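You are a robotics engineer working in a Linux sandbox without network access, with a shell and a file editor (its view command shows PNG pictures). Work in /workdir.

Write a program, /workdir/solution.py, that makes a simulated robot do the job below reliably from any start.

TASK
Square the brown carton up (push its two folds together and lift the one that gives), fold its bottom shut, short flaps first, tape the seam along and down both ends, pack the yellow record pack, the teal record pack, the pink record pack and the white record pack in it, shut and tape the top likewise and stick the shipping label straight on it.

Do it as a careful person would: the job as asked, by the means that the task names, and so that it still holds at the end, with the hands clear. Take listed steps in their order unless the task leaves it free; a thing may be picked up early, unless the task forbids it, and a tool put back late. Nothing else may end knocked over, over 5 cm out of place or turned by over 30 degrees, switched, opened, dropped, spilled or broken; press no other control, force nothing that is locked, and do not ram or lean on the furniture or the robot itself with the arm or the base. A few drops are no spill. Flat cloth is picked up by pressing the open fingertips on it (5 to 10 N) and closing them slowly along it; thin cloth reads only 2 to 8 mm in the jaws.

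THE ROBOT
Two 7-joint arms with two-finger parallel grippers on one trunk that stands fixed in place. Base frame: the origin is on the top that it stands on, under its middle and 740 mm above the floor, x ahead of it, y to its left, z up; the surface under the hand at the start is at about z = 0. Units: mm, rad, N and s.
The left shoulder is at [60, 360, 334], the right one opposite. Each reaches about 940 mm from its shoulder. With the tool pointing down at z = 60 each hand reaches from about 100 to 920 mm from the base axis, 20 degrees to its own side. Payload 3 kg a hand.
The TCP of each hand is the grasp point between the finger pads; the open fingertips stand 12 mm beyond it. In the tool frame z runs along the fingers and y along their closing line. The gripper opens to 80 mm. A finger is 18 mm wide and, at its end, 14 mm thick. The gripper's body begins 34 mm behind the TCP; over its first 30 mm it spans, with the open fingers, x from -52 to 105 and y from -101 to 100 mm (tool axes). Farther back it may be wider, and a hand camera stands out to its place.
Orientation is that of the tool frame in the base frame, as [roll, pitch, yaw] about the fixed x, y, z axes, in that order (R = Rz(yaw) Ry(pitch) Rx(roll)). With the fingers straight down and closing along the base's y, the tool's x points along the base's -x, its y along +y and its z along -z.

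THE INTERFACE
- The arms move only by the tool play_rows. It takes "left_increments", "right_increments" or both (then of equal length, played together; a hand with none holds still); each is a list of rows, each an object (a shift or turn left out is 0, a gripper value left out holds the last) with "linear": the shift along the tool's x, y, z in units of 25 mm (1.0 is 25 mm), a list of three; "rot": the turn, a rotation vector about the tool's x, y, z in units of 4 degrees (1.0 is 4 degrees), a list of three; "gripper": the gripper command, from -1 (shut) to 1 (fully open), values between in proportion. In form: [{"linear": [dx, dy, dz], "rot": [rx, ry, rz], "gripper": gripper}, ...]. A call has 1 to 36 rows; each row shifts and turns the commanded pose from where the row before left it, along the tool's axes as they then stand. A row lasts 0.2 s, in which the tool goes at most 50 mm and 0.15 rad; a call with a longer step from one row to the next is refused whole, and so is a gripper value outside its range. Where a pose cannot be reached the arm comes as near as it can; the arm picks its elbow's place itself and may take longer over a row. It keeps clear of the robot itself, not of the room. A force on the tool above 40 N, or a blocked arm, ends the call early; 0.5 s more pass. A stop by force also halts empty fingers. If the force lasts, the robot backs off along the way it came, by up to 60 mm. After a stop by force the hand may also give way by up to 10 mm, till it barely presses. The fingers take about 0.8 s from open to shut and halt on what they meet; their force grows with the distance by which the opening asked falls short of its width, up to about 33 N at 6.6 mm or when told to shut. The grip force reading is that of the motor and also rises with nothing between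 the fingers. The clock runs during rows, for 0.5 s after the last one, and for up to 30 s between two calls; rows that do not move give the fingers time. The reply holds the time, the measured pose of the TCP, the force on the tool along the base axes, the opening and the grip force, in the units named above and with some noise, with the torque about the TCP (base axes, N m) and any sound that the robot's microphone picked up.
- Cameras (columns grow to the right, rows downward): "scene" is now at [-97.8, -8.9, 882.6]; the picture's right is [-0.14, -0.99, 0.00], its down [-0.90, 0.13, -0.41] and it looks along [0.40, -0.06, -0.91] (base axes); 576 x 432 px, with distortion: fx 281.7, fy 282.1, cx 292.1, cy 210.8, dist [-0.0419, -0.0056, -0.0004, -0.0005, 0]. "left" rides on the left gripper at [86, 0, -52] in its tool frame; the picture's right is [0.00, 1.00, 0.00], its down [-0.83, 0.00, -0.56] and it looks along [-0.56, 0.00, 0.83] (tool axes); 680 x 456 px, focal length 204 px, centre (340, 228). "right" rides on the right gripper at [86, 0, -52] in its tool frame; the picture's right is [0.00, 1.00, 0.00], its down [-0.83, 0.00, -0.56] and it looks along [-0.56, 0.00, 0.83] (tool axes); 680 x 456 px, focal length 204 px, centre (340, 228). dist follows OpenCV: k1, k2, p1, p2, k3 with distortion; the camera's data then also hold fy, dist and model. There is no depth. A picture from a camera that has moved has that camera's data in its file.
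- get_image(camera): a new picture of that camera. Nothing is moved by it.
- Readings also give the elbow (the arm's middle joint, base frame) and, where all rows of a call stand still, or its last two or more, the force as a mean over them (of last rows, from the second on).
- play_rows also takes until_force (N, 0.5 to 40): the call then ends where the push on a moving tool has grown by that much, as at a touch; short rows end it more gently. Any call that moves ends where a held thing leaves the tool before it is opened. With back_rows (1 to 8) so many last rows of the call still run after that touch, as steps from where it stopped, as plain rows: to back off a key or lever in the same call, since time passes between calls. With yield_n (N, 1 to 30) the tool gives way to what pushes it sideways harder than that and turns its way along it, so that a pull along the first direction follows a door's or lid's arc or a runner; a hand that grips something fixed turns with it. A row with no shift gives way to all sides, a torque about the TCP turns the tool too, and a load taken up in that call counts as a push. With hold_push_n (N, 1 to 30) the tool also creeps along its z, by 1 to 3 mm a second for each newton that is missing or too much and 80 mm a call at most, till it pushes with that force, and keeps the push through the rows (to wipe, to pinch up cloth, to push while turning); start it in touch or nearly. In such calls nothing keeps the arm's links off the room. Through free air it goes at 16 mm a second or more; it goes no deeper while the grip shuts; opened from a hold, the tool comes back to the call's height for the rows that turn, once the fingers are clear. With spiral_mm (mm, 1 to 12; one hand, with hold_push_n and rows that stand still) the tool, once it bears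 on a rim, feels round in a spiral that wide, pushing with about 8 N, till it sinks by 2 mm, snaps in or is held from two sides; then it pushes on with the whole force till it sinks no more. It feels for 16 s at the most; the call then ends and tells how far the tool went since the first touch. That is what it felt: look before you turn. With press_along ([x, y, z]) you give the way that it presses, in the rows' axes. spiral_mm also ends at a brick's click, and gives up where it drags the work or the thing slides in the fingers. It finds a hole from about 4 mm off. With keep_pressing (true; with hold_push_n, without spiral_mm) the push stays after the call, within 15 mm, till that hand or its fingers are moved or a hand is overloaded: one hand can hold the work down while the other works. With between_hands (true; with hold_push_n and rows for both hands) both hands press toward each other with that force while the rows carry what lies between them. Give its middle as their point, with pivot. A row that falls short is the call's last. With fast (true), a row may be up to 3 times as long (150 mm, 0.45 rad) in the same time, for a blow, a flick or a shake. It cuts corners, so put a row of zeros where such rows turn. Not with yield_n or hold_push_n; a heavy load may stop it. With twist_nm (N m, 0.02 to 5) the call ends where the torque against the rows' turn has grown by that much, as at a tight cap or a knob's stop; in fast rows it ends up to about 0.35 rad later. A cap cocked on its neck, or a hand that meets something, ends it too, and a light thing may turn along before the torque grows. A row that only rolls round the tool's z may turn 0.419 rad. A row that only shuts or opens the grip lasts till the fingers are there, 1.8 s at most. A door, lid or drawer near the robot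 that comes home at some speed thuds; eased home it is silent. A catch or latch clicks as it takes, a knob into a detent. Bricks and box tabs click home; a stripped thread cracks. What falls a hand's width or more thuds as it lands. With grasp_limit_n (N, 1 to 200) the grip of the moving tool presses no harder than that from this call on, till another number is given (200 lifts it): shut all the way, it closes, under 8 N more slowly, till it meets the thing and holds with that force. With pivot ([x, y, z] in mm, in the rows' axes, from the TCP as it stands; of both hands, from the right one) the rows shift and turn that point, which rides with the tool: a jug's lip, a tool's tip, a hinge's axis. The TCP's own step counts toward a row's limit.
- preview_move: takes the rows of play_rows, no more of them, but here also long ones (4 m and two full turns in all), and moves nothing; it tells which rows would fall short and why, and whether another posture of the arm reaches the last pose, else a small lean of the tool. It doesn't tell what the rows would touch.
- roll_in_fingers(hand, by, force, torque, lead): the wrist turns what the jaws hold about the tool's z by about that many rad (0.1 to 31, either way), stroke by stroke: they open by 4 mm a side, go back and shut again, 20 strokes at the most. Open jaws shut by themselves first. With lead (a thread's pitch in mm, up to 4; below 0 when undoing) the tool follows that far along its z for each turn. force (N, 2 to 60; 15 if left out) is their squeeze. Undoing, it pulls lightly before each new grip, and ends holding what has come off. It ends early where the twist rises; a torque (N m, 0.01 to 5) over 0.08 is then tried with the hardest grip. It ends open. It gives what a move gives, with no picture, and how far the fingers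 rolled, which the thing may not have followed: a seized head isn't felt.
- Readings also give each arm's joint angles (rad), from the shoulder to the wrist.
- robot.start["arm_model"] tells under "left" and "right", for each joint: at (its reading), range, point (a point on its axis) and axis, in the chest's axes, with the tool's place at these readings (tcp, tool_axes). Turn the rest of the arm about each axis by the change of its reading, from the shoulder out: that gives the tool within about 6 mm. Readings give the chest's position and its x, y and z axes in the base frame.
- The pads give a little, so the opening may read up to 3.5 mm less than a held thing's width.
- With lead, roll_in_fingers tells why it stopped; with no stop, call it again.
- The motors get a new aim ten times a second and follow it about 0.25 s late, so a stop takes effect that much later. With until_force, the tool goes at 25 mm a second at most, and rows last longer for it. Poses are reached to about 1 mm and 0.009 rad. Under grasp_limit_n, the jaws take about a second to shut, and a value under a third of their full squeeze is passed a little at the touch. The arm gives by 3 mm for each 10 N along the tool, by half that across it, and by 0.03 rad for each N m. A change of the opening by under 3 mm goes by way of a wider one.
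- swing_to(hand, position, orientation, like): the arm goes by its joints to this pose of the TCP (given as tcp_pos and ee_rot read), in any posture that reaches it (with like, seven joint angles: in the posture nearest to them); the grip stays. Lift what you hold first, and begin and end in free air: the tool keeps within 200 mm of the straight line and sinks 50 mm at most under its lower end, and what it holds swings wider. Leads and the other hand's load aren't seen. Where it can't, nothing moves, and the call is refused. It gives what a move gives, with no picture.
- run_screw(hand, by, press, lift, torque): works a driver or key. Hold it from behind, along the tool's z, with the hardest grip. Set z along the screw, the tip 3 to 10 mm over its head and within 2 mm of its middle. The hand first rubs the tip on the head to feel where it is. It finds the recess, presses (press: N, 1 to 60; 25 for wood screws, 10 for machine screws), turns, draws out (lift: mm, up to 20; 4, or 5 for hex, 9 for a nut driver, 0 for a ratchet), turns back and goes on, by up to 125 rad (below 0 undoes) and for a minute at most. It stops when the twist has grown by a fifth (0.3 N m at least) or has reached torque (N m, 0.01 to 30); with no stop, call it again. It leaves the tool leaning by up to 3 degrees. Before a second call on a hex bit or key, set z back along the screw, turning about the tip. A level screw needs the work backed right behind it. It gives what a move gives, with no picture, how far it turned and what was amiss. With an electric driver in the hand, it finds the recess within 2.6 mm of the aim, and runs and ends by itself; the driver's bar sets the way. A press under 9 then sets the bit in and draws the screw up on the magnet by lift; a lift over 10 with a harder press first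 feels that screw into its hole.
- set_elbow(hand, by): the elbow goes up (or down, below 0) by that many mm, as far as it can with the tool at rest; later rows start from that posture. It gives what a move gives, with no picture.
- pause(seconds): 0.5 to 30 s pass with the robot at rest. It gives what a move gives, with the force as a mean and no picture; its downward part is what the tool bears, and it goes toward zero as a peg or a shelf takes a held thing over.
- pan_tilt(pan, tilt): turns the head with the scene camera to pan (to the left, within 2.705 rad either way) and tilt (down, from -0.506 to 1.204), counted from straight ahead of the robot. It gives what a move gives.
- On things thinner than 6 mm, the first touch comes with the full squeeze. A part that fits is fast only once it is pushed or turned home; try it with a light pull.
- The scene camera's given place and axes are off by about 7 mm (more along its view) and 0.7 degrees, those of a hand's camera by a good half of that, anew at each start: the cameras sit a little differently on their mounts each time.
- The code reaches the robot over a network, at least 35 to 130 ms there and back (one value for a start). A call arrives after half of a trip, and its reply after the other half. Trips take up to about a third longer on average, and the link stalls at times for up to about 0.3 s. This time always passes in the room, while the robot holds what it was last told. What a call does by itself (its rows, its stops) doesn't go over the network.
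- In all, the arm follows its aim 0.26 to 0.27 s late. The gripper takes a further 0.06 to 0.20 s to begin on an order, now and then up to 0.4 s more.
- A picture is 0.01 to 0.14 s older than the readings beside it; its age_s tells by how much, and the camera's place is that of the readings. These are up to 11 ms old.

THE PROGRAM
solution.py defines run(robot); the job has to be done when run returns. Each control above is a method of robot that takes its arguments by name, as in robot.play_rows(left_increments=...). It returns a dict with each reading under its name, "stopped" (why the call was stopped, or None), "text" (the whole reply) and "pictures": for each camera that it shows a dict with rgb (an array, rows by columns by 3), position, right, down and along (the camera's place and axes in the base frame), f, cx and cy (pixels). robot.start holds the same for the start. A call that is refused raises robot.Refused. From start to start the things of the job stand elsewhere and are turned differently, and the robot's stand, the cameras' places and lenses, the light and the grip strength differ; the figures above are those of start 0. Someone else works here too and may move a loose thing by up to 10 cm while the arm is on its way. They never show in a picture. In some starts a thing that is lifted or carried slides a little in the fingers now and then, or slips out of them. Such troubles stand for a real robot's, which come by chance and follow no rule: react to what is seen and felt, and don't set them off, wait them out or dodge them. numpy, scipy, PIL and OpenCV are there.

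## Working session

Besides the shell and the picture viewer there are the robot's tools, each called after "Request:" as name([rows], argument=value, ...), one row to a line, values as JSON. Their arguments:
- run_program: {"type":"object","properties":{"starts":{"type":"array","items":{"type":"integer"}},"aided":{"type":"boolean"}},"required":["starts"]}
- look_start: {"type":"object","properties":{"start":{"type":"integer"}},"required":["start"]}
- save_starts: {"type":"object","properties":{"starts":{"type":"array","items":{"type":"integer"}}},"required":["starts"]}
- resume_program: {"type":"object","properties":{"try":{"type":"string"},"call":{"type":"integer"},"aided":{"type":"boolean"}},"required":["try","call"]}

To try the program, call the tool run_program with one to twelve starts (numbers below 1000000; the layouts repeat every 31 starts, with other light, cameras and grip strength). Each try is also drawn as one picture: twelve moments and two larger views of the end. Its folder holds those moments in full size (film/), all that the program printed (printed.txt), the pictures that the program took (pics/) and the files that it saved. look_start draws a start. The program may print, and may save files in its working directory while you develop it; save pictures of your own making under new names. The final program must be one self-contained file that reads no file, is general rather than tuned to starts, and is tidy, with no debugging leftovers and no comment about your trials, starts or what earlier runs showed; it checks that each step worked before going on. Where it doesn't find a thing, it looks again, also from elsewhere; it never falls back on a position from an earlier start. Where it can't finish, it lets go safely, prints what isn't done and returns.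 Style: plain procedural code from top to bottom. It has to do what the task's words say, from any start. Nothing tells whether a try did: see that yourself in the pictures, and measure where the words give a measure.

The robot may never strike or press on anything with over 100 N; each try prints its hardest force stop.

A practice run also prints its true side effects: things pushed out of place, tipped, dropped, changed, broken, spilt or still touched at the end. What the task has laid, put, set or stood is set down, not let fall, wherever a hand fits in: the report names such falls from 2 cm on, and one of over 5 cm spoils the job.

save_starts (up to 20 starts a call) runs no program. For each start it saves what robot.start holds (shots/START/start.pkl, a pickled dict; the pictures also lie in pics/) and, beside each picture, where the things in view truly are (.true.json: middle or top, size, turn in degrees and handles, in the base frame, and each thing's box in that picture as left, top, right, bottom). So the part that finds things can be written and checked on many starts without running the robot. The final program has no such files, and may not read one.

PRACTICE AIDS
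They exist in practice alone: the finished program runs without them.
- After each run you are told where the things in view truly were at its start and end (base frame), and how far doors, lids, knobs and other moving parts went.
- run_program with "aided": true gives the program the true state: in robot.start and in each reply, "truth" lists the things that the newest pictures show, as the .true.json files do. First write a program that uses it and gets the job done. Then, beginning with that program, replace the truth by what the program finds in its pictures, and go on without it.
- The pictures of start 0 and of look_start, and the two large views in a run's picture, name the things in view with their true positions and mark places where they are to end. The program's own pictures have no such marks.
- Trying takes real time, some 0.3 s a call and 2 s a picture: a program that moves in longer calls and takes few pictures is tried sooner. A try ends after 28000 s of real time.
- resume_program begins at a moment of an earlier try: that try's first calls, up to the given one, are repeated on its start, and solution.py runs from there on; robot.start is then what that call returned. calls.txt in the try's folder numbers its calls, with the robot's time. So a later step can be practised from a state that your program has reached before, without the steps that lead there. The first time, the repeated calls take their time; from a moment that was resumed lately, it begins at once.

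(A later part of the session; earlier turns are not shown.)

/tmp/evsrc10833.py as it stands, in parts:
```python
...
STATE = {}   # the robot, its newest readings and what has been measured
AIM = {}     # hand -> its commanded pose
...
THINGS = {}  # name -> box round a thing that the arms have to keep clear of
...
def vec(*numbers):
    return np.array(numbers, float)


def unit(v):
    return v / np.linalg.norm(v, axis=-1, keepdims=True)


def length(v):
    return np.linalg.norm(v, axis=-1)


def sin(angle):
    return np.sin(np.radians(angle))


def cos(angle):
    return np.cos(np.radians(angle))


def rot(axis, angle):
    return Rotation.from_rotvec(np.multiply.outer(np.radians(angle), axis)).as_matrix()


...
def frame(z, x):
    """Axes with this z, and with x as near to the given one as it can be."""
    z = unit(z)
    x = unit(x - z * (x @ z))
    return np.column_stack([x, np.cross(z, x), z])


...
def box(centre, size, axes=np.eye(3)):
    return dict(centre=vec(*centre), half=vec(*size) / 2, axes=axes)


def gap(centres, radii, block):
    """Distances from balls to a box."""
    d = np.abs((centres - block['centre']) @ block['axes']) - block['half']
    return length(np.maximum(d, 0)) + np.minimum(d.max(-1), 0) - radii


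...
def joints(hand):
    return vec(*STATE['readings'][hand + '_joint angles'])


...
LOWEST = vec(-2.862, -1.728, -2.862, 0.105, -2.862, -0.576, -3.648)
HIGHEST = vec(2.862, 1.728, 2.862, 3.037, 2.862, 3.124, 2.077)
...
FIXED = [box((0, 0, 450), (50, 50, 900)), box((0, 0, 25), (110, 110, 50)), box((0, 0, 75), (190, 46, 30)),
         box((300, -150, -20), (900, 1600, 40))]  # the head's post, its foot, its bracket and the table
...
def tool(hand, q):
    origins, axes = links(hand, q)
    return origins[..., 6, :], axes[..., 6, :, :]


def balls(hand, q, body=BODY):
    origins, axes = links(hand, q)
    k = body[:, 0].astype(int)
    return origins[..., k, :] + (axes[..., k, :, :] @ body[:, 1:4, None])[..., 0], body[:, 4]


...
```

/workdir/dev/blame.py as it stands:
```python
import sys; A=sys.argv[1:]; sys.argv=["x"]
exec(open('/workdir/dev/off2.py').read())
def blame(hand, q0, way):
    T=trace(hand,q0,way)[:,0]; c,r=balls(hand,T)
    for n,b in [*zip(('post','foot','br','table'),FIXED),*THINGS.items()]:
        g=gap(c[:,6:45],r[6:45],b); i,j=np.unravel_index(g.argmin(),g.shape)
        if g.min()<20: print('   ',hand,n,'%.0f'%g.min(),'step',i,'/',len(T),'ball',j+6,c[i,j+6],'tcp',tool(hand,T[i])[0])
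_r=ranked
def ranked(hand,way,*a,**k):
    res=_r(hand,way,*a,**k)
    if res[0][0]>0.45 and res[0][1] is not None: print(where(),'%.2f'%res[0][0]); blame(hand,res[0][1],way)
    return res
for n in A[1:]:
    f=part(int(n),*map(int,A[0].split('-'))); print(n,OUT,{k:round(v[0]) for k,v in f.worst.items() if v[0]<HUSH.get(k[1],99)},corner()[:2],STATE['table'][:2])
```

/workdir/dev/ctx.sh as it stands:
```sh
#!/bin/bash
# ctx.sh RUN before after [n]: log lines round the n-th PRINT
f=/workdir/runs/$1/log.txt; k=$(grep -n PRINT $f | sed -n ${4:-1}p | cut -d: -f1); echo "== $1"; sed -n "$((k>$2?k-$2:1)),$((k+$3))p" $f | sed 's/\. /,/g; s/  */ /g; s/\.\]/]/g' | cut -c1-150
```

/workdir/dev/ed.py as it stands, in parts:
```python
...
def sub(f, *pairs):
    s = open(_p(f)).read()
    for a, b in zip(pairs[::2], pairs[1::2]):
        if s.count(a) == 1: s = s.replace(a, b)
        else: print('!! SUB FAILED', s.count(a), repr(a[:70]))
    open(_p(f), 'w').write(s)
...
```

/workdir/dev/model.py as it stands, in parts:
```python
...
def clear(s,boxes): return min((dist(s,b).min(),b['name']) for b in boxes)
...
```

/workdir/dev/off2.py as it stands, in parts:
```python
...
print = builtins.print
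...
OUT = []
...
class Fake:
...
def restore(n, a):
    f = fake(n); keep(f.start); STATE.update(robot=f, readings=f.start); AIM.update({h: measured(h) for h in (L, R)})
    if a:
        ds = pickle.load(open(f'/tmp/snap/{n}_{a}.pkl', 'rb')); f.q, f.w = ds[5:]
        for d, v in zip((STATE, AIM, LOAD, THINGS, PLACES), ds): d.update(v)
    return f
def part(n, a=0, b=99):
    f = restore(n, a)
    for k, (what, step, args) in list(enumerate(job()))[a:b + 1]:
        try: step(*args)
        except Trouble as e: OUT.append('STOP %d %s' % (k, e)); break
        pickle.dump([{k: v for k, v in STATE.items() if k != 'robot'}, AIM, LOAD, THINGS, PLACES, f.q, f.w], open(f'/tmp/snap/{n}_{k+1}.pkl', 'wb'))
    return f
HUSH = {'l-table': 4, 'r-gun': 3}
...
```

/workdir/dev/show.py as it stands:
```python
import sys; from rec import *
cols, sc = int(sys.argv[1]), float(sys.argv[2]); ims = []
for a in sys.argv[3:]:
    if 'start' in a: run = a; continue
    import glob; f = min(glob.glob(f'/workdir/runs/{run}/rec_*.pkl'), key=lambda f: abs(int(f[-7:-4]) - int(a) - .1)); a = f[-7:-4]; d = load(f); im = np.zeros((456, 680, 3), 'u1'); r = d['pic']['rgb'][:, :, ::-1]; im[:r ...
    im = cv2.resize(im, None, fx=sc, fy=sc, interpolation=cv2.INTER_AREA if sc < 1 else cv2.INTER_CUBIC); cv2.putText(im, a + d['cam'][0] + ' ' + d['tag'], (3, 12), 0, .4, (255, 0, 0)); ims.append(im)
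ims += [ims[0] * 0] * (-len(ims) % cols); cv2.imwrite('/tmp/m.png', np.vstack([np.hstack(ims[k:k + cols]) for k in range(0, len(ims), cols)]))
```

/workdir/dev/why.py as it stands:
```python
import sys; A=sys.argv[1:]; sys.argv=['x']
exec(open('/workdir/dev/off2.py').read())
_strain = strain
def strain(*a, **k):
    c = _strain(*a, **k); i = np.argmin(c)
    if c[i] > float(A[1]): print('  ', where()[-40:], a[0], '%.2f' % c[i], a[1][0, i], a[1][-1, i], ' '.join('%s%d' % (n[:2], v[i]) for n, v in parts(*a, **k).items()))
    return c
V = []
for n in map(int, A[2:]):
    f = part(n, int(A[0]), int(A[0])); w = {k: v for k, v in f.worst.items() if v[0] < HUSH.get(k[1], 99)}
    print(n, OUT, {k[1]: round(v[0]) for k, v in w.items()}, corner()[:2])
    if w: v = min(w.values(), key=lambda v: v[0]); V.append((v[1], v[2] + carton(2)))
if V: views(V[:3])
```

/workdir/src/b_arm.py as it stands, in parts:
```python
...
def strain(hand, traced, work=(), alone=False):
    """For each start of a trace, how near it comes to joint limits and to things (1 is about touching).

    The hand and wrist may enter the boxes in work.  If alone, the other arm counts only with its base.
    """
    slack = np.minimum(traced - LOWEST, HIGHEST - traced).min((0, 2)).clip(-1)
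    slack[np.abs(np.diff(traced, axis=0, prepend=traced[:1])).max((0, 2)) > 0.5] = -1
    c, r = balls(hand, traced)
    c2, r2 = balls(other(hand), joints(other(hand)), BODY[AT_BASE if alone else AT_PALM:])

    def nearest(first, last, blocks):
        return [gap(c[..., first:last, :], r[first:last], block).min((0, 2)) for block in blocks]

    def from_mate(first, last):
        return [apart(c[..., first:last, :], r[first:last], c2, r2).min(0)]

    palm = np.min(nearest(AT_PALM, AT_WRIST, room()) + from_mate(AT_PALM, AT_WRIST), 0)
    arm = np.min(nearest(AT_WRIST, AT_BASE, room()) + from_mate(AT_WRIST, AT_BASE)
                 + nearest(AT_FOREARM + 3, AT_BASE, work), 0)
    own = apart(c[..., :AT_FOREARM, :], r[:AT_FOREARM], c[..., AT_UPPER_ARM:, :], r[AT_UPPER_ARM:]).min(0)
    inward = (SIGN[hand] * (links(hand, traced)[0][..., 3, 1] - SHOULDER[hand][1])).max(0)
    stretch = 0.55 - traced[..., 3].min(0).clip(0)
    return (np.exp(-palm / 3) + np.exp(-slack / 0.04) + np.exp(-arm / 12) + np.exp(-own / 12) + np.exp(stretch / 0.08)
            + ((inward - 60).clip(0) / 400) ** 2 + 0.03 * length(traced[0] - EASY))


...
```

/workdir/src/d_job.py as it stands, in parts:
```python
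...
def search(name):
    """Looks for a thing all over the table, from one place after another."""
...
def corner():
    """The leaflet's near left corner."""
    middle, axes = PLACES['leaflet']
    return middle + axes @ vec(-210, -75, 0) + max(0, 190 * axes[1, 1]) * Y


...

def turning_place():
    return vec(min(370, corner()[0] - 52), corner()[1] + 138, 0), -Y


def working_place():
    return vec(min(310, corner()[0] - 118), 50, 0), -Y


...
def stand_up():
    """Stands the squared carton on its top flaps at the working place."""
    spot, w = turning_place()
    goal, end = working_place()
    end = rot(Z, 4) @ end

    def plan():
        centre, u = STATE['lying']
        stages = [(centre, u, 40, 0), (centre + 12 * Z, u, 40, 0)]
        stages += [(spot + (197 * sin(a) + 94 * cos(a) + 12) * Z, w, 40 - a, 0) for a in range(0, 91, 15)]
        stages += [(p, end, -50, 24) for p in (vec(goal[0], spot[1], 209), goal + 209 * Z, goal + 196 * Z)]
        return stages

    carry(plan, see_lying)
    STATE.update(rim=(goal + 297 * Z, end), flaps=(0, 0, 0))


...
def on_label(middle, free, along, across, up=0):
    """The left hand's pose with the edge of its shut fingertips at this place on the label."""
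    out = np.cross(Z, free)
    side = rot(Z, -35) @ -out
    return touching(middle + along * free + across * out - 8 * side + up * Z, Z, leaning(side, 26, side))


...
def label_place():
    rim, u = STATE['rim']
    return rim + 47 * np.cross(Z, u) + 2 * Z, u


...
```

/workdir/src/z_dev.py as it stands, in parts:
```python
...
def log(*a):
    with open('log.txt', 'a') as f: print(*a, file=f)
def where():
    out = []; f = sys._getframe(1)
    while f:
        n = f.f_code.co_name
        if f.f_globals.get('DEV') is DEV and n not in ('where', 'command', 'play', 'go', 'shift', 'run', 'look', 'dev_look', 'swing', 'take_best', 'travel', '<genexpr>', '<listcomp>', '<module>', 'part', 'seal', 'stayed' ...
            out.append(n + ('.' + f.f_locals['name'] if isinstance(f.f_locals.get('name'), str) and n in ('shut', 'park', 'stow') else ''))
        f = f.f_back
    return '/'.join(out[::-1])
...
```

View /tmp/m.png

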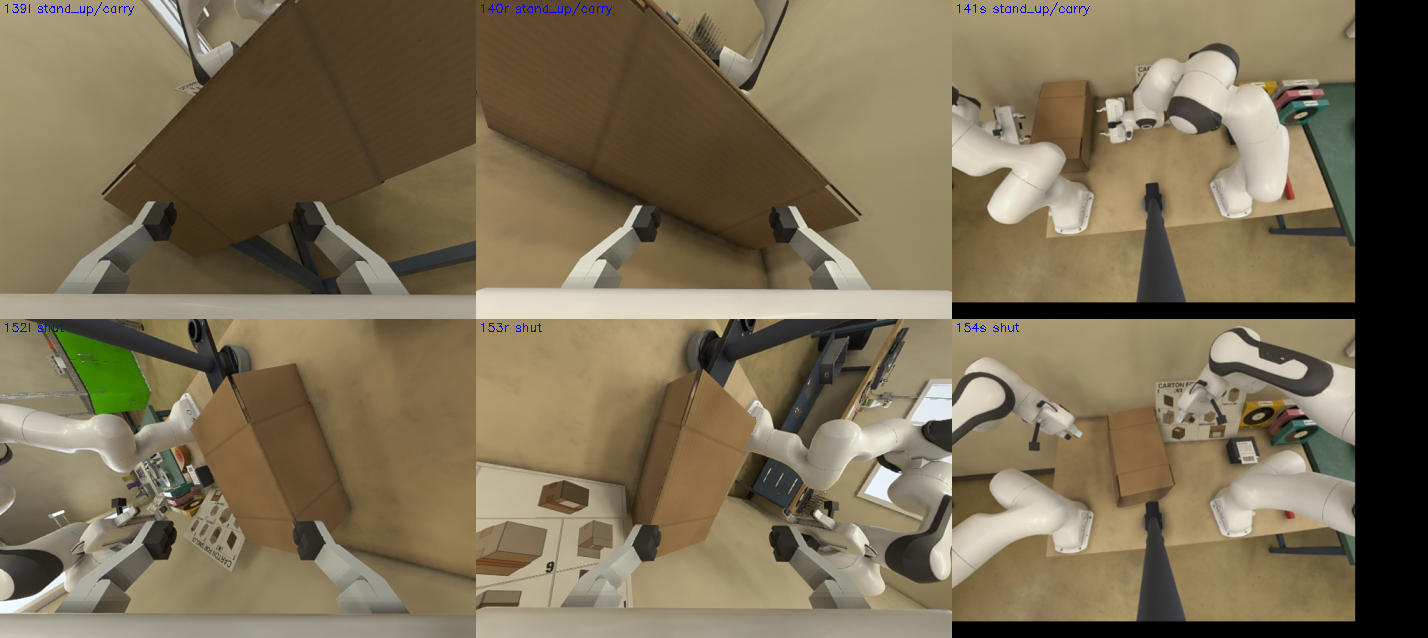

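```bash
cd /workdir/dev; export OMP_NUM_THREADS=1; ls /tmp/snap | wc -l; python3 why.py 6 0.1 7 25; python3 blame.py 6-6 7
```

```text
647
   stand_up/carry/hop_both/ranked/strain left 0.57 [-1.   0.7  0.1  2.   0.6  1.9 -0.4] [-0.6 -0.2  0.5  3.   1.1  1.6  1.2] pa6 sl4 ar95 ow39 st-147 in55
   stand_up/carry/hop_both/ranked/strain right 0.89 [ 1.1  0.7 -0.2  2.2  2.5  1.4 -0.4] [ 0.8 -0.1 -0.5  2.8  1.3  1.3  1.3] pa2 sl19 ar32 ow134 st-142 in251
7 ['stand_up/carry/hop_both:c1.59'] {'r-leaflet': 6} [393.6  30. ]
   stand_up/carry/hop_both/ranked/strain left 0.19 [-0.8  0.7 -0.1  2.   0.7  2.  -0.5] [-0.4 -0.1  0.2  2.9  1.1  1.5  1.3] pa6 sl13 ar106 ow84 st-142 in18
   stand_up/carry/hop_both/ranked/strain right 0.23 [ 0.5  0.7  0.3  2.1  2.3  1.2 -0.6] [ 0.1 -0.   0.2  2.7  1.3  1.4  1.3] pa20 sl30 ar35 ow192 st-134 in189
25 [] {} [443.6  30. ]
stand_up/carry/hop_both/ranked 0.62
    left table 7 step 3 / 46 ball 22 [359.5 645.   30.6] tcp [365. 507.  94.]
stand_up/carry/hop_both/ranked 0.96
    right leaflet 2 step 8 / 46 ball 22 [419.   39.8 100.5] tcp [355.6 177.8 106. ]
7 ['stand_up/carry/hop_both:c1.59'] {('stand_up', 'r-leaflet'): 6} [393.6  30. ] [ 597. -830.]
```

```bash
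cd /workdir; grep -h "leant\|COST" runs/067_start*/log.txt | sed 's/#[0-9]* [0-9]* //; s/[lr](.*w[0-9]* //' | cut -c1-130 | sort | uniq -c | sort -rn | head -60; grep -c "leant" runs/06[4-7]_start*/log.txt | grep -v ":0"
```

```text
      3   COST inf tape/take_gun/hop
      3   COST 0.59 tape/take_gun/hop
      2   COST 0.69 lay_label/hop_both
      2   COST 0.68 lay_label/hop_both
      2   COST 0.64 lay_label/hop_both
      2   COST 0.58 stand_up/carry/hop_both
      2   COST 0.53 stand_up/carry/hop_both
      1 stand_up/carry   {'the left upper arm leant on something, up to 6 N': ''}
      1 stand_up/carry   {'the left upper arm leant on something, up to 11 N': ''}
      1   COST 2.05 shut/hop_both
      1   COST 2.01 shut/hop_both
      1   COST 1.98 take_label/hop
      1   COST 1.95 stand_up/carry/hop_both
      1   COST 1.03 tape
      1   COST 0.98 tape/take_gun/hop
      1   COST 0.75 lay_label/hop_both
      1   COST 0.72 take_label/hop
      1   COST 0.71 take_label/hop
      1   COST 0.65 lay_label/hop_both
      1   COST 0.62 take_label/hop
      1   COST 0.61 take_label/hop
      1   COST 0.60 stand_up/carry/hop_both
      1   COST 0.54 stand_up/carry/hop_both
      1   COST 0.53 shut/hop_both
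      1   COST 0.52 stand_up/carry/hop_both
      1   COST 0.52 put_gun_back/lay_gun/hop
      1   COST 0.51 stand_up/carry/hop_both
      1   COST 0.50 put_gun_back/lay_gun/hop
runs/066_start46/log.txt:1
runs/067_start69/log.txt:2
```

```bash
cd /workdir/dev; cat > cg.py <<'E'
import sys; A=sys.argv[1:]; sys.argv=["x"]
exec(open('/workdir/dev/off2.py').read())
_c=Fake.check
W={}
def check(s):
    _c(s)
    if 'carry' not in where() or 'hop' in where(): return
    (a,QA),(b,QB)=tool(L,s.q[L]),tool(R,s.q[R])
    if length(a-b)>250: return
    u=unit(b-a); x=unit(QA[:,0]+QB[:,0]); c=(a+b)/2
    if 'stand_up' in where(): bx=box(c,(188,218,394),frame(rot(u,50)@x,np.cross(u,rot(u,50)@x))); 
    else:
        z=rot(u,-90)@x; bx=box(c-25*z,(188,218,298),frame(z,np.cross(u,z)))
    for h in (L,R):
        cc,r=balls(h,s.q[h]); g=gap(cc[27:],r[27:],bx); j=g.argmin()
        if g[j]<W.get(h,(99,))[0]: W[h]=round(g[j]),int(j+27),c.round(),round(np.degrees(np.arcsin(x[0])))
    pts=bx['centre']+np.stack(np.meshgrid(*[np.linspace(-1,1,9)]*3),-1).reshape(-1,3)*bx['half']@bx['axes'].T
    for n in ('leaflet','wall'): W[n]=min(W.get(n,99),round(gap(pts,0,THINGS[n]).min()))
    W['post']=min(W.get('post',99),round(min(gap(pts,0,b).min() for b in FIXED[:3])))
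Fake.check=check
for n in A[1:]:
    W.clear(); f=part(int(n),int(A[0]),int(A[0])); print(n,OUT,corner()[:2],W,{k[1]:round(v[0]) for k,v in f.worst.items() if v[0]<HUSH.get(k[1],99)})
E
export OMP_NUM_THREADS=1; (python3 cg.py 6 0 1 2 3 4 5 6 7 8 9 10 11 12 > /tmp/a.txt & python3 cg.py 6 13 14 15 16 17 18 19 20 21 22 23 24 25 > /tmp/b.txt; wait; cat /tmp/a.txt /tmp/b.txt | sed 's/array//g; s/\. /,/g')
```

```text
0 [] [425.9  59.6] {'left': (21, 42, ([370., 198., 218.]), 5), 'leaflet': 14, 'wall': 59, 'post': 91} {}
1 [] [430.7 -24.4] {'left': (60, 42, ([370., 114., 218.]), 5), 'leaflet': 15, 'wall': 59, 'post': 63} {}
2 [] [454.3  59.6] {'left': (29, 42, ([370., 198., 218.]), 5), 'leaflet': 28, 'wall': 59, 'post': 91} {}
3 [] [439.3   4.1] {'left': (44, 42, ([370., 142., 218.]), 5), 'leaflet': 25, 'wall': 59, 'post': 64} {}
4 [] [457, -20.8] {'left': (57, 42, ([370., 117., 218.]), 5), 'leaflet': 29, 'wall': 59, 'post': 63} {}
5 [] [454,   6.2] {'left': (40, 42, ([370., 144., 218.]), 5), 'leaflet': 29, 'wall': 59, 'post': 65} {}
6 [] [437.9  89.6] {'left': (22, 42, ([370., 228., 218.]), 5), 'leaflet': 24, 'wall': 59, 'post': 99} {}
7 ['stand_up/carry/hop_both:c1.59'] [393.6  30,] {'left': (1, 42, ([342., 168., 227.]), 16), 'leaflet': 12, 'wall': 35, 'post': 50} {'r-leaflet': 6}
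8 [] [442,  42.2] {'left': (25, 42, ([370., 180., 218.]), 5), 'leaflet': 22, 'wall': 59, 'post': 80} {}
9 [] [436.3  38.1] {'left': (26, 42, ([370., 176., 218.]), 5), 'leaflet': 23, 'wall': 59, 'post': 77} {}
10 [] [446.3  55.7] {'left': (29, 42, ([370., 194., 218.]), 5), 'leaflet': 28, 'wall': 59, 'post': 88} {}
11 [] [427.3 -28.9] {'left': (61, 46, ([380., 254., 106.]), -40), 'leaflet': 12, 'wall': 59, 'post': 63} {}
12 [] [429.3 -50.3] {'left': (62, 48, ([380., 233., 106.]), -40), 'leaflet': 13, 'wall': 59, 'post': 63} {}
13 [] [451.6 103,] {'left': (27, 42, ([370., 241., 218.]), 5), 'leaflet': 29, 'wall': 59, 'post': 99} {}
14 [] [449.3  29.7] {'left': (28, 42, ([370., 168., 218.]), 5), 'leaflet': 29, 'wall': 59, 'post': 73} {}
15 [] [450.3  30.7] {'left': (28, 42, ([370., 169., 218.]), 5), 'leaflet': 29, 'wall': 59, 'post': 73} {}
16 [] [434.3  -2.9] {'left': (47, 42, ([370., 135., 218.]), 5), 'leaflet': 19, 'wall': 59, 'post': 64} {}
17 [] [449.7   8.8] {'left': (39, 42, ([370., 147., 218.]), 5), 'leaflet': 30, 'wall': 59, 'post': 65} {}
18 [] [442.6  48,] {'left': (25, 42, ([370., 186., 218.]), 5), 'leaflet': 26, 'wall': 59, 'post': 83} {}
19 [] [440.7   8.8] {'left': (39, 42, ([370., 147., 218.]), 5), 'leaflet': 21, 'wall': 59, 'post': 65} {}
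20 [] [429.3  45.1] {'left': (25, 42, ([370., 183., 218.]), 5), 'leaflet': 16, 'wall': 59, 'post': 81} {}
21 [] [434, -21.8] {'left': (58, 42, ([370., 116., 218.]), 5), 'leaflet': 17, 'wall': 59, 'post': 63} {}
22 [] [444.3 -23.3] {'left': (59, 42, ([370., 115., 218.]), 5), 'leaflet': 27, 'wall': 59, 'post': 63} {}
23 [] [440.3  -0.9] {'left': (46, 42, ([370., 137., 218.]), 5), 'leaflet': 25, 'wall': 59, 'post': 64} {}
24 [] [443.6  30,] {'left': (28, 42, ([370., 168., 218.]), 5), 'leaflet': 27, 'wall': 59, 'post': 73} {}
25 [] [443.6  30,] {'left': (28, 42, ([370., 168., 218.]), 5), 'leaflet': 27, 'wall': 59, 'post': 73} {}
```

```bash
cd /workdir/dev; cat ed.py; cat > /tmp/e.py <<'E'
from ed import *
sub('d_job', '''def turning_place():
    return vec(min(370, corner()[0] - 52), corner()[1] + 138, 0), -Y
''', '''def turning_place(height, reach):
    """Where the hands hold the carton at this height, beside the leaning leaflet, while it reaches so far ahead."""
    ahead = min(375, corner()[0] - 112 + 0.55 * height, STATE['table'][0] - 18 - reach)
    return vec(ahead, corner()[1] + 138, height)
''')
sub('d_job', '''    spot, w = turning_place()
    goal, end = working_place()
    end = rot(Z, 4) @ end
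''', '''    goal, end = working_place()
    end = rot(Z, 4) @ end
''')
sub('d_job', '''        stages += [(spot + (197 * sin(a) + 94 * cos(a) + 12) * Z, w, 40 - a, 0) for a in range(0, 91, 15)]
        stages += [(p, end, -50, 24) for p in (vec(goal[0], spot[1], 209), goal + 209 * Z, goal + 196 * Z)]
''', '''        for a in range(0, 91, 15):
            spot = turning_place(max(197 * sin(a) + 94 * cos(a) + 12, 125), 197 * cos(a) + 94 * sin(a))
            stages.append((spot, -Y, 40 - a, 0))
        stages += [(p, end, -50, 24) for p in (vec(goal[0], spot[1], 209), goal + 209 * Z, goal + 196 * Z)]
''')
sub('d_job', '''    spot, w = turning_place()
    goal, end = working_place()

    def plan():
        rim, u = STATE['rim']
        stages = [(rim - 123 * Z, u, 90, -15), (rim - 108 * Z, u, 90, -15), (vec(rim[0], spot[1], 220), w, 90, -15)]
        stages += [(spot + 220 * Z, w, roll, 0) for roll in range(90, -91, -30)]
''', '''    spot = turning_place(220, 200)
    goal, end = working_place()

    def plan():
        rim, u = STATE['rim']
        stages = [(rim - 123 * Z, u, 90, -15), (rim - 108 * Z, u, 90, -15), (vec(rim[0], spot[1], 220), -Y, 90, -15)]
        stages += [(spot, -Y, roll, 0) for roll in range(90, -91, -30)]
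''')
E
PYTHONPATH=. python3 /tmp/e.py; export OMP_NUM_THREADS=1; python3 cg.py 6 7 0 6 13| sed 's/array//g; s/\. /,/g'; python3 why.py 7 0.4 7; python3 why.py 19 0.4 7
```

```text
import re
def _p(f): return f if f.startswith('/') else '/workdir/src/' + f + '.py'
def sub(f, *pairs):
    s = open(_p(f)).read()
    for a, b in zip(pairs[::2], pairs[1::2]):
        if s.count(a) == 1: s = s.replace(a, b)
        else: print('!! SUB FAILED', s.count(a), repr(a[:70]))
    open(_p(f), 'w').write(s)
def fn(f, new, name=None):
    s = open(_p(f)).read(); new = new.strip('\n'); name = name or re.match(r'def (\w+)', new)[1]; m0 = re.search(r'^def %s\(' % name, s, re.M)
    if not m0: return print('!! FN FAILED', name)
    a = m0.start(); m = re.search(r'\n+(?=\S)|\n*\Z', s[a:]); open(_p(f), 'w').write(s[:a] + new + s[a + (m.start() if new else m.end()):])
7 ['stand_up/carry/hop_both:c1.48'] [393.6  30,] {'left': (24, 42, ([373., 168., 218.]), 5), 'leaflet': 12, 'wall': 16, 'post': 65} {'r-leaflet': 7}
0 [] [425.9  59.6] {'left': (25, 42, ([375., 198., 218.]), 5), 'leaflet': 14, 'wall': 54, 'post': 95} {}
6 [] [437.9  89.6] {'left': (27, 42, ([375., 228., 218.]), 5), 'leaflet': 24, 'wall': 54, 'post': 99} {}
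13 [] [451.6 103,] {'left': (32, 42, ([375., 241., 218.]), 5), 'leaflet': 29, 'wall': 54, 'post': 99} {}
   tape/take_gun/hop/ranked/strain right 0.51 [ 0.1  1.4 -1.6  3.   1.7  2.   0.3] [ 0.1  1.4 -1.7  3.   1.6  2.   0.3] pa5 sl5 ar98 ow53 st-237 in-56
7 [] {} [393.6  30. ]
   shut/hop_both/ranked/strain right 0.45 [-0.  -0.7  0.4  2.9  1.   1.4 -0.7] [ 0.1 -0.4  0.2  2.7  1.1  1.4 -2.4] pa2 sl16 ar107 ow86 st-194 in57
   tape/take_gun/hop/ranked/strain right 0.51 [ 0.1  1.4 -1.6  3.   1.7  2.   0.3] [ 0.1  1.4 -1.7  3.   1.6  2.   0.3] pa5 sl5 ar113 ow53 st-237 in-56
7 ['shut/hop_both:c1.02'] {'r-leaflet': 4, 'limr': -25} [393.6  30. ]
```

```bash
cd /workdir/dev; cat > lim.py <<'E'
import sys; A=sys.argv[1:]; sys.argv=["x"]
exec(open('/workdir/dev/off2.py').read())
_c=Fake.check
W={}
def check(s):
    _c(s)
    for h in (L,R):
        sl=np.minimum(s.q[h]-LOWEST,HIGHEST-s.q[h]); k=(where()[-30:],h,int(sl.argmin())+1)
        if sl.min()<W.get(k,(0.06,))[0]: W[k]=round(sl.min(),2),s.q[h].round(1),tool(h,s.q[h])[0].round()
Fake.check=check
for n in A[1:]:
    W.clear(); f=part(int(n),*map(int,A[0].split('-'))); print(n,OUT,corner()[:2],{k:round(v[0]) for k,v in f.worst.items() if v[0]<HUSH.get(k[1],99)})
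    for k,v in W.items(): print('   ',*k,*v)
E
export OMP_NUM_THREADS=1; python3 lim.py 6-24 7
```

```text
7 ['stand_up/carry/hop_both:c1.48', 'shut/hop_both:c1.02', 'STOP 22 the left arm does not reach there'] [393.6  30. ] {('stand_up', 'r-leaflet'): 7, ('shut.over', 'r-leaflet'): 3, ('shut.hold', 'r-leaflet'): 3, ('shut.out', 'r-leaflet'): 4, ('shut.brace', 'r-leaflet'): 5, ('shut.rise', 'r-leaflet'): 4, ('tape', 'limr'): -25}
    stand_up/carry/play_rows/check left 4 0.04 [-0.5 -0.3  0.6  3.   1.3  1.6  1.3] [271. 171. 212.]
    pe/take_gun/hop/swing_to/check right 4 0.06 [ 0.1  1.4 -1.6  3.   1.7  2.   0.3] [  65. -614.  106.]
    tape/take_gun/play_rows/check right 4 0.05 [ 0.1  1.4 -1.7  3.   1.6  2.   0.3] [  65. -614.  136.]
    ack/lay_gun/hop/swing_to/check right 4 0.05 [ 0.1  1.  -1.8  3.   1.5  1.6  0.3] [  65. -614.  126.]
    n_back/lay_gun/play_rows/check right 4 0.06 [ 0.1  1.  -1.7  3.   1.5  1.5  0.3] [  65. -614.  111.]
    /carry/hop_both/swing_to/check right 4 0.06 [ 0.1  1.  -1.7  3.   1.5  1.5  0.3] [  65. -614.  111.]
    shut.ready/play_rows/check left 4 0.06 [ 0.9 -0.9 -0.7  3.   0.3  1.1 -0.3] [268. 187. 272.]
    tape/play_rows/check right 7 -0.13 [-0.7 -0.2  0.8  2.5  0.7  2.  -3.8] [ 283. -187.  297.]
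    tape/play_rows/check left 4 0.05 [ 0.8 -1.   0.4  3.   0.1  1.   1. ] [192. 110. 294.]
    tape/swing_to/check right 7 -0.09 [-0.7 -0.4  0.7  2.4  0.6  2.2 -3.7] [ 283. -225.  363.]
```

```bash
cd /workdir/dev; cat > /tmp/t.py <<'E'
import sys; A=sys.argv[1:]; sys.argv=["x"]
exec(open('/workdir/dev/off2.py').read())
np.set_printoptions(precision=2)
_tb=take_best
def take_best(o,w):
    if where().startswith('tape') and 'gun' not in where():
        for c,g,_ in sorted(o,key=lambda o:o[0])[:40:4]: print('%.2f'%c,g[R])
        r=_tb(o,w); print('got',joints(R)); return r
    return _tb(o,w)
_go=go
def go(h,*a,**k):
    _go(h,*a,**k)
    if where().startswith('tape') and 'gun' not in where(): print(h,joints(h),AIM[h][0].round())
f=part(int(A[0]),19,19)
E
export OMP_NUM_THREADS=1; python3 /tmp/t.py 7 > /tmp/a.txt & python3 /tmp/t.py 25 > /tmp/b.txt; wait; paste /tmp/a.txt /tmp/b.txt | sed 's/  */ /g'
```

```text
0.25 [-0.47 -0.44 0.69 2.11 0.46 2.01 -3.12]	0.23 [-1.2 1.01 2.02 2.04 -0.25 1.88 -2.12]
0.61 [ 1.27 -0.49 -0.76 2.15 0.13 1.82 -2.6 ]	0.25 [-1.13 1.13 2.03 2.03 -0.32 1.92 -2.02]
0.70 [-1.82 0.51 2.35 2.15 0.11 1.82 -2.57]	1.25 [ 1.32 -0.38 -0.85 2.05 0.14 1.84 -2.67]
0.94 [-2.11 0.41 2.57 2.15 0.19 1.84 -2.7 ]	1.53 [ 1.62 -0.57 -1.04 2.05 0.01 1.83 -2.5 ]
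1.09 [-1.56 0.69 2.19 2.16 -0.01 1.81 -2.4 ]	1.70 [-0.85 -0.46 0.98 2. 0.5 2.06 -3.22]
3.10 [ 0.21 -0.33 0.13 2.13 0.34 1.91 -2.92]	2.00 [ 0.69 -0.24 -0.32 2.04 0.26 1.88 -2.85]
20.17 [-0.34 -0.4 0.58 2.12 0.43 1.98 -3.07]	2.88 [ 0.12 -0.23 0.19 2.03 0.33 1.92 -2.95]
119.75 [-0.92 -0.7 0.96 2.08 0.58 2.16 -3.37]	21.41 [-1. -0.58 1.06 1.99 0.56 2.12 -3.32]
2141.92 [ 2.08 0.84 -2.14 2.06 0.63 2.25 -3.5 ]	131.99 [-1.12 -0.7 1.09 1.97 0.61 2.19 -3.42]
25651.25 [-0.94 1.54 2.17 2.1 -0.49 2.04 -1.65]	3771.76 [ 1.92 0.83 -2.04 1.96 0.66 2.26 -3.52]
got [-0.47 -0.44 0.69 2.11 0.46 2.01 -3.12]	got [-1.2 1.01 2.02 2.04 -0.25 1.88 -2.12]
right [ 0.25 0.79 1.01 1.45 0.27 1.59 -1.98] [283. 218. 334.]	right [ 0.15 1.09 1.31 1.32 -0.06 1.65 -1.8 ] [317. 218. 334.]
right [ 0.21 0.76 1.02 1.5 0.29 1.59 -2. ] [283. 206. 334.]	right [ 0.1 1.08 1.32 1.38 -0.06 1.64 -1.81] [317. 206. 334.]
right [ 0.15 0.72 1.04 1.57 0.3 1.58 -2.03] [283. 188. 334.]	right [ 0.03 1.05 1.34 1.46 -0.05 1.62 -1.82] [317. 188. 334.]
right [ 0.11 0.64 1.09 1.51 0.35 1.71 -1.95] [283. 172. 402.]	right [ 0.01 0.99 1.4 1.4 0.01 1.74 -1.73] [317. 172. 402.]
left [ 0.75 -0.65 0.6 2.92 0.13 0.7 1.16] [192. 50. 236.]	left [ 0.49 -0.67 0.78 2.89 0.32 0.68 0.94] [227. 50. 236.]
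left [ 0.73 -0.61 0.62 2.94 0.13 0.65 1.18] [192. 50. 222.]	left [ 0.48 -0.63 0.81 2.9 0.32 0.62 0.95] [227. 50. 222.]
right [-0.67 -0.06 1.34 2.04 0.83 1.85 -2.78] [283. 33. 400.]	right [-0.66 1.03 1.72 2.01 0.02 1.49 -2.09] [317. 33. 400.]
right [-0.66 -0.36 0.79 2.43 0.75 2.14 -3.72] [ 283. -176. 359.]	right [-1.36 1.42 1.78 2.43 -0.09 1.59 -2.53] [ 317. -176. 359.]
right [-0.69 -0.21 0.85 2.51 0.69 1.93 -3.77] [ 283. -187. 290.]	right [-1.39 1.43 1.63 2.47 -0.21 1.57 -2.62] [ 317. -187. 290.]
right [-0.66 -0.28 0.89 2.47 0.72 1.96 -3.61] [ 283. -163. 307.]	right [-1.3 1.34 1.69 2.44 -0.18 1.55 -2.49] [ 317. -163. 307.]
right [-0.7 -0.39 0.73 2.42 0.6 2.18 -3.73] [ 283. -225. 363.]	right [-1.46 1.39 1.82 2.41 -0.09 1.74 -2.48] [ 317. -225. 363.]
left [ 0.84 -1.01 0.43 2.98 0.13 1. 1.03] [192. 110. 294.]	left [ 0.59 -1. 0.56 2.95 0.29 0.95 0.81] [227. 110. 294.]
```

```bash
cd /workdir/dev; cat > /tmp/e.py <<'E'
from ed import *
sub('b_arm', '''> 0.5] = -1
''', '''> 0.5] = -1
    slack = (slack + np.abs(traced[0] - traced[0, :, None]).max(-1)).min(1)  # the arm may take a neighbour's course
''')
E
PYTHONPATH=. python3 /tmp/e.py; cat > /tmp/t2.py <<'E'
import sys; A=sys.argv[1:]; sys.argv=["x"]
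exec(open('/workdir/dev/off2.py').read())
np.set_printoptions(precision=2)
for n in (7,25):
    f=restore(n,22)
    for st in ((-70,-70,60),(-70,-50,60),(-70,-35,50),(-50,-50,50),(-20,-27,25),(-46,-27,0),(-25,-18,90),(-25,-18,70)):
        c,q=ranked(L,[on_label(*label_place(),*st)],alone=True)[0]; print(n,st,'%.2f'%c,q)
E
export OMP_NUM_THREADS=1; python3 /tmp/t.py 7 > /tmp/a.txt & python3 /tmp/t2.py; wait; cat /tmp/a.txt | sed 's/  */ /g'
```

```text
7 (-70, -70, 60) inf None
7 (-70, -50, 60) 0.52 [-1.25  1.58  2.15  2.99 -1.41  1.48  1.15]
7 (-70, -35, 50) 0.43 [-1.26  1.59  2.08  2.98 -1.48  1.47  1.13]
7 (-50, -50, 50) 0.35 [-1.25  1.4   2.13  2.97 -1.41  1.31  1.2 ]
7 (-20, -27, 25) 0.19 [-1.23  1.09  2.04  2.88 -1.46  1.04  1.25]
7 (-46, -27, 0) 0.21 [ 0.97 -0.2   0.09  2.59  2.65 -0.38 -2.27]
7 (-25, -18, 90) 0.13 [ 0.04 -1.08  0.93  2.85  1.02  0.85 -0.42]
7 (-25, -18, 70) 0.14 [ 0.03 -1.06  0.99  2.87  1.09  0.8  -0.45]
25 (-70, -70, 60) 0.36 [-1.24  1.61  2.11  2.97 -1.45  1.5   1.13]
25 (-70, -50, 60) 0.25 [-1.31  1.49  2.1   2.93 -1.43  1.37  1.08]
25 (-70, -35, 50) 0.22 [-1.35  1.42  2.05  2.92 -1.46  1.29  1.05]
25 (-50, -50, 50) 0.21 [-1.3   1.3   2.09  2.91 -1.42  1.21  1.13]
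25 (-20, -27, 25) 0.14 [ 0.1  -0.66  0.96  2.88  0.98  0.4  -0.42]
25 (-46, -27, 0) 0.19 [-1.44  0.85  2.02  2.89 -1.46  0.72  1.15]
25 (-25, -18, 90) 0.11 [ 0.18 -0.78  0.73  2.83  0.73  0.59 -0.3 ]
25 (-25, -18, 70) 0.12 [ 0.09 -0.79  0.85  2.84  0.89  0.58 -0.4 ]
0.27 [-1.43 0.82 2.13 2.15 -0.1 1.81 -2.27]
0.70 [-1.82 0.51 2.35 2.15 0.11 1.82 -2.57]
0.95 [-2.11 0.41 2.57 2.15 0.19 1.84 -2.7 ]
2.00 [ 0.41 -0.33 -0.05 2.14 0.31 1.89 -2.87]
9.12 [-0.18 -0.37 0.45 2.12 0.4 1.96 -3.02]
20.17 [-0.34 -0.4 0.58 2.12 0.43 1.98 -3.07]
266.18 [ 1.41 -0.56 -0.85 2.15 0.07 1.81 -2.52]
2494.37 [-1.07 -0.84 1. 2.06 0.63 2.25 -3.5 ]
15594.31 [ 2.09 -1.37 -1.02 2.12 -0.4 1.96 -1.8 ]
85039.18 [-1.18 -0.98 1.02 2.04 0.67 2.34 -3.62]
got [-1.43 0.82 2.13 2.15 -0.1 1.81 -2.27]
right [ 0.18 0.89 1.14 1.45 0.16 1.57 -1.91] [283. 218. 334.]
right [ 0.14 0.86 1.16 1.51 0.17 1.56 -1.92] [283. 206. 334.]
right [ 0.07 0.83 1.18 1.58 0.19 1.55 -1.95] [283. 188. 334.]
right [ 0.03 0.75 1.24 1.52 0.24 1.67 -1.87] [283. 172. 402.]
left [ 0.75 -0.65 0.6 2.92 0.13 0.7 1.16] [192. 50. 236.]
left [ 0.73 -0.61 0.62 2.94 0.13 0.65 1.18] [192. 50. 222.]
right [-0.79 0.64 1.72 2.1 0.36 1.49 -2.36] [283. 33. 400.]
right [-1.53 1.07 1.87 2.54 0.16 1.57 -2.81] [ 283. -176. 359.]
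right [-1.51 1.05 1.71 2.59 0.05 1.5 -2.92] [ 283. -187. 290.]
right [-1.45 0.97 1.78 2.56 0.1 1.5 -2.78] [ 283. -163. 307.]
right [-1.66 1.06 1.91 2.52 0.12 1.71 -2.76] [ 283. -225. 363.]
left [ 0.84 -1.01 0.43 2.98 0.13 1. 1.03] [192. 110. 294.]
```

```bash
cd /workdir/dev; python3 -c "
from ed import *
sub('d_job','((-70, -70, 60), (-20, -27, 25)','((-78, -40, 50), (-20, -27, 25)')"; grep -n PRINT ../runs/067_start74/log.txt | cut -c1-120; ./ctx.sh 067_start74 34 12 2; grep " tape" ../runs/067_start66/log.txt | grep -v take_gun | head -22 | cut -c1-130
```

```text
2:PRINT Trouble in finding the things: the table is not seen
166:PRINT Trouble in shutting and taping the bottom: the tape is not cut
180:PRINT Trouble in shutting and taping the bottom: the carton is not seen
185:PRINT Trouble in shutting and taping the bottom: the carton is not seen
188:PRINT Not done: shutting and taping the bottom; laying the tape gun down; turning the carton over; opening the top; 
== 067_start74
#189 393 shut.fold_near l(274,2,313) F(-2,-1,8) w80 
#190 396 shut.rise l(229,2,417) F(0,0,0) w80 r(436,-37,285) F(0,0,0) w0 
#191 398 shut.change l(243,51,414) F(0,0,0) w80 r(436,-37,344) F(0,0,0) w0 
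 see#194 carton [319, 52] -90 sh18 [13, 1,-1,-0,87,51,45]
#195 406 shut.again r(350,-46,313) F(0,0,4) w0 
 see#198 carton [314, 52] -92 sh20 [-5, 0,-2,-1,90,51,92]
#199 413 shut.press l(313,64,313) F(-1,2,9) w80 
#200 415 shut.away r(369,-120,382) F(0,0,0) w0 
 see#203 carton [319, 60] -94 sh31 [ 5, 8,-2,-0,90,90,90]
#207 425 tape/take_gun r(158,-654,106) F(0,0,0) w50 
 see#208 gun [ 204,-644] -2 sh43 [ 4,-5, 0]
#209 427 tape/take_gun r(162,-659,80) F(0,-1,0) w50 
#210 427 tape/take_gun/settle r(161,-660,80) F(0,1,0) w50 
#211 429 tape/take_gun r(162,-659,37) F(-1,0,0) w50 
#212 430 tape/take_gun/grasp r(162,-658,36) F(0,0,0) w22 
#213 432 tape/take_gun r(161,-660,136) F(0,1,-5) w22 
 REFUSED tape it found no way there; nothing moved
#218 452 tape r(341,226,424) F(0,0,-4) w22 
 see#219 gun [343,225] 80 sh32 [ 0,-2,-0]
 see#219 gun [341,225] 54 sh34 [-1,-1,-1]
#220 454 tape r(340,214,422) F(0,1,-4) w22 
#221 456 tape r(337,199,422) F(1,5,-5) w22 {'heard': 'rip'}
#222 462 tape r(336,181,493) F(0,1,5) w22 {'heard': 'rip, rip'}
#223 465 tape l(236,68,324) F(-1,0,0) w80 {'heard': 'rip'}
#224 467 tape l(236,68,313) F(0,1,4) w80 
#225 469 tape/bear_down l(235,68,313) F(0,3,10) w80 
#226 472 tape r(327,44,491) F(0,1,5) w22 {'heard': 'rip, rip'}
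#227 474 tape/bear_down r(326,43,491) F(0,1,3) w22 
#228 475 tape/bear_down r(326,42,492) F(0,1,0) w22 
#229 480 tape r(310,-165,449) F(0,-1,1) w22 {'heard': 'rip, rip, rip'}
#230 487 tape r(308,-175,377) F(-1,-4,-4) w22 {'heard': 'rip, rip'}
#231 490 tape r(311,-153,394) F(0,-7,-1) w22 
#232 491 tape r(312,-145,400) F(0,-8,0) w22 
#233 493 tape r(313,-136,405) F(1,-8,1) w23 
PRINT Trouble in shutting and taping the bottom: the tape is not cut
#234 495 retreat r(345,-149,459) F(1,1,-5) w22 
#235 497 retreat l(226,68,387) F(0,0,0) w80 
 REFUSED retreat/put_gun_back/lay_gun/hop it found no way there; nothing moved
#239 514 retreat/put_gun_back/lay_gun/hop r(375,-410,223) F(0,1,-4) w22 {'heard': 'snap'}
 see#244 gun [ 162,-659] -2 sh46 [ 1,-1,-0]
 see#244 gun [ 162,-659] -2 sh48 [ 0, 0,-1]
#245 523 retreat/put_gun_back/lay_gun r(161,-660,60) F(0,0,-4) w22 
#246 529 retreat/put_gun_back/lay_gun/feel r(162,-660,39) F(-1,-1,-3) w22 touch 
#247 531 retreat/put_gun_back/lay_gun/let_go r(162,-660,39) F(0,0,0) w50 
#248 532 retreat/put_gun_back/lay_gun r(162,-659,111) F(0,1,0) w50 
 see#249 gun [ 204,-647] -2 sh48 [ 0,-3, 0]
 see#253 carton [325, 67] -91 sh40 [ 6, 6, 3, 0,90,90,90]
  REFUSED tape it found no way there; nothing moved
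#195 420 tape r(335,225,423) F(0,0,-4) w22   
#197 421 tape r(332,213,422) F(0,0,-4) w22   
#198 424 tape r(330,197,423) F(1,5,-4) w22   {'heard': 'rip'}
#199 430 tape r(329,179,493) F(0,1,3) w22   {'heard': 'rip, rip'}
#200 433 tape l(230,66,324) F(0,0,0) w80   
#201 435 tape l(230,66,313) F(0,-2,4) w80   
#202 437 tape/bear_down l(229,66,313) F(0,3,10) w80   
#203 440 tape r(317,42,492) F(0,0,5) w22   {'heard': 'rip, rip'}
#204 442 tape/bear_down r(317,41,492) F(0,0,1) w22   
#205 447 tape r(298,-167,450) F(0,1,0) w22   {'heard': 'rip, rip, rip'}
#206 453 tape r(297,-180,378) F(0,-4,-3) w22   {'heard': 'rip, rip, rip'}
#207 456 tape r(299,-156,395) F(0,-5,-3) w22   {'heard': 'snap'}
#208 458 tape r(292,-217,453) F(0,0,-3) w22   
#209 460 tape l(236,124,383) F(0,0,0) w80   
#387 861 tape r(330,221,332) F(0,0,-5) w22   
#389 862 tape r(332,210,332) F(-1,0,-4) w22   
#390 865 tape r(330,194,334) F(0,5,-4) w22   {'heard': 'rip'}
#391 871 tape r(328,176,404) F(0,1,5) w22   {'heard': 'rip, rip, rip'}
#392 873 tape l(232,59,235) F(1,-1,0) w80   
#393 876 tape l(233,59,224) F(-1,3,8) w80   
#394 877 tape/bear_down l(233,59,224) F(-1,4,9) w80   
```

```bash
cd /workdir/dev; for r in ../runs/06[4-7]_start*; do python3 - $r <<'E'
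import sys,re
L=open(sys.argv[1]+'/log.txt').read().split('\n')
out=[]
for k,l in enumerate(L):
    if "'snap'" in l or 'snap' in l:
        F=lambda l:(re.search(r'F\((.*?)\)',l) or [0,'?'])[1]
        P=lambda l:(re.search(r'r\((.*?)\)',l) or [0,'?'])[1]
        out.append('|'.join('%s:%s'%(P(x).split(',')[-1],F(x)) for x in L[k-2:k+1]))
if out: print(sys.argv[1][-11:],'   '.join(out))
E
done; python3 show.py 3 0.7 067_start74 219 253 252 067_start66 196 213 214
```

```text
064_start10 450:0,0,-1|379:-1,-4,-4|397:-1,-5,-5   361:0,0,-1|290:0,-6,-4|307:1,-7,-3
064_start15 450:0,1,2|379:-1,-4,-4|397:-1,-6,-3   363:0,0,-2|290:-1,-4,-4|308:-1,-8,-2
064_start17 450:0,0,1|379:-1,-4,-4|397:0,-6,-3   362:1,0,0|291:0,-4,-3|308:0,-7,-2
/064_start4 450:0,1,1|379:0,-4,-4|396:0,-4,-3   362:0,-2,0|291:1,-3,-5|308:0,-4,-3
/064_start8 452:0,0,-1|379:-1,-4,-3|397:-1,-5,-5   360:1,0,1|290:-2,-4,-4|308:0,-5,-5
066_start32 451:0,-1,2|379:-1,-4,-4|396:0,-5,-3   362:0,0,-1|290:-1,-3,-4|307:-1,-7,-1
066_start41 450:0,-1,-4|378:0,-2,-4|395:0,-2,-3   361:-1,0,0|290:0,-2,-4|307:0,-4,-3
066_start45 450:2,0,-1|380:0,-3,-4|397:0,-4,-4   362:0,0,0|290:1,-3,-5|307:0,-3,-3
066_start46 450:0,-1,1|380:-1,-4,-3|396:0,-4,-5   362:1,0,-1|290:-1,-4,-4|308:-1,-4,-5
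066_start48 448:0,0,1|378:-1,-4,-3|395:0,-6,-2   362:-1,0,1|290:0,-3,-5|308:-1,-6,-4
066_start56 451:1,0,-1|380:0,-1,-4|398:0,-3,-3   361:0,1,0|289:0,-4,-3|307:0,-3,-5
067_start62 451:1,0,0|379:0,-3,-3|398:0,-4,-3   361:0,1,-1|290:-1,-2,-4|308:-1,-8,-1
067_start64 450:1,2,3|381:0,-3,-5|399:0,-4,-4   362:0,1,0|292:-1,-6,-4|307:0,-9,-2
067_start66 450:0,1,0|378:0,-4,-3|395:0,-5,-3   360:0,0,-1|289:0,-5,-4|307:-1,-7,-4
067_start73 450:0,0,1|380:-2,-4,-4|397:-1,-3,-4   361:0,0,1|291:0,-5,-4|307:0,-5,-4
067_start74 ?:0,0,0|?:?|223:0,1,-4
067_start75 451:0,0,1|380:0,-4,-4|397:0,-4,-5   362:0,-1,2|291:0,-5,-4|309:0,-6,-4
067_start78 450:-1,0,0|380:0,-3,-5|397:0,-4,-3   361:0,0,0|289:-1,-4,-4|308:0,-7,-2
067_start80 451:0,1,1|380:0,-4,-4|398:0,-4,-5   362:0,1,1|289:0,-7,-3|308:0,-12,0
067_start85 450:0,0,2|380:0,-4,-5|396:0,-4,-6   362:1,0,-1|291:0,-6,-4|308:-1,-6,-4
067_start87 450:0,0,2|380:0,-1,-5|396:0,-3,-4   360:2,1,1|290:0,-6,-4|307:-1,-5,-5
```

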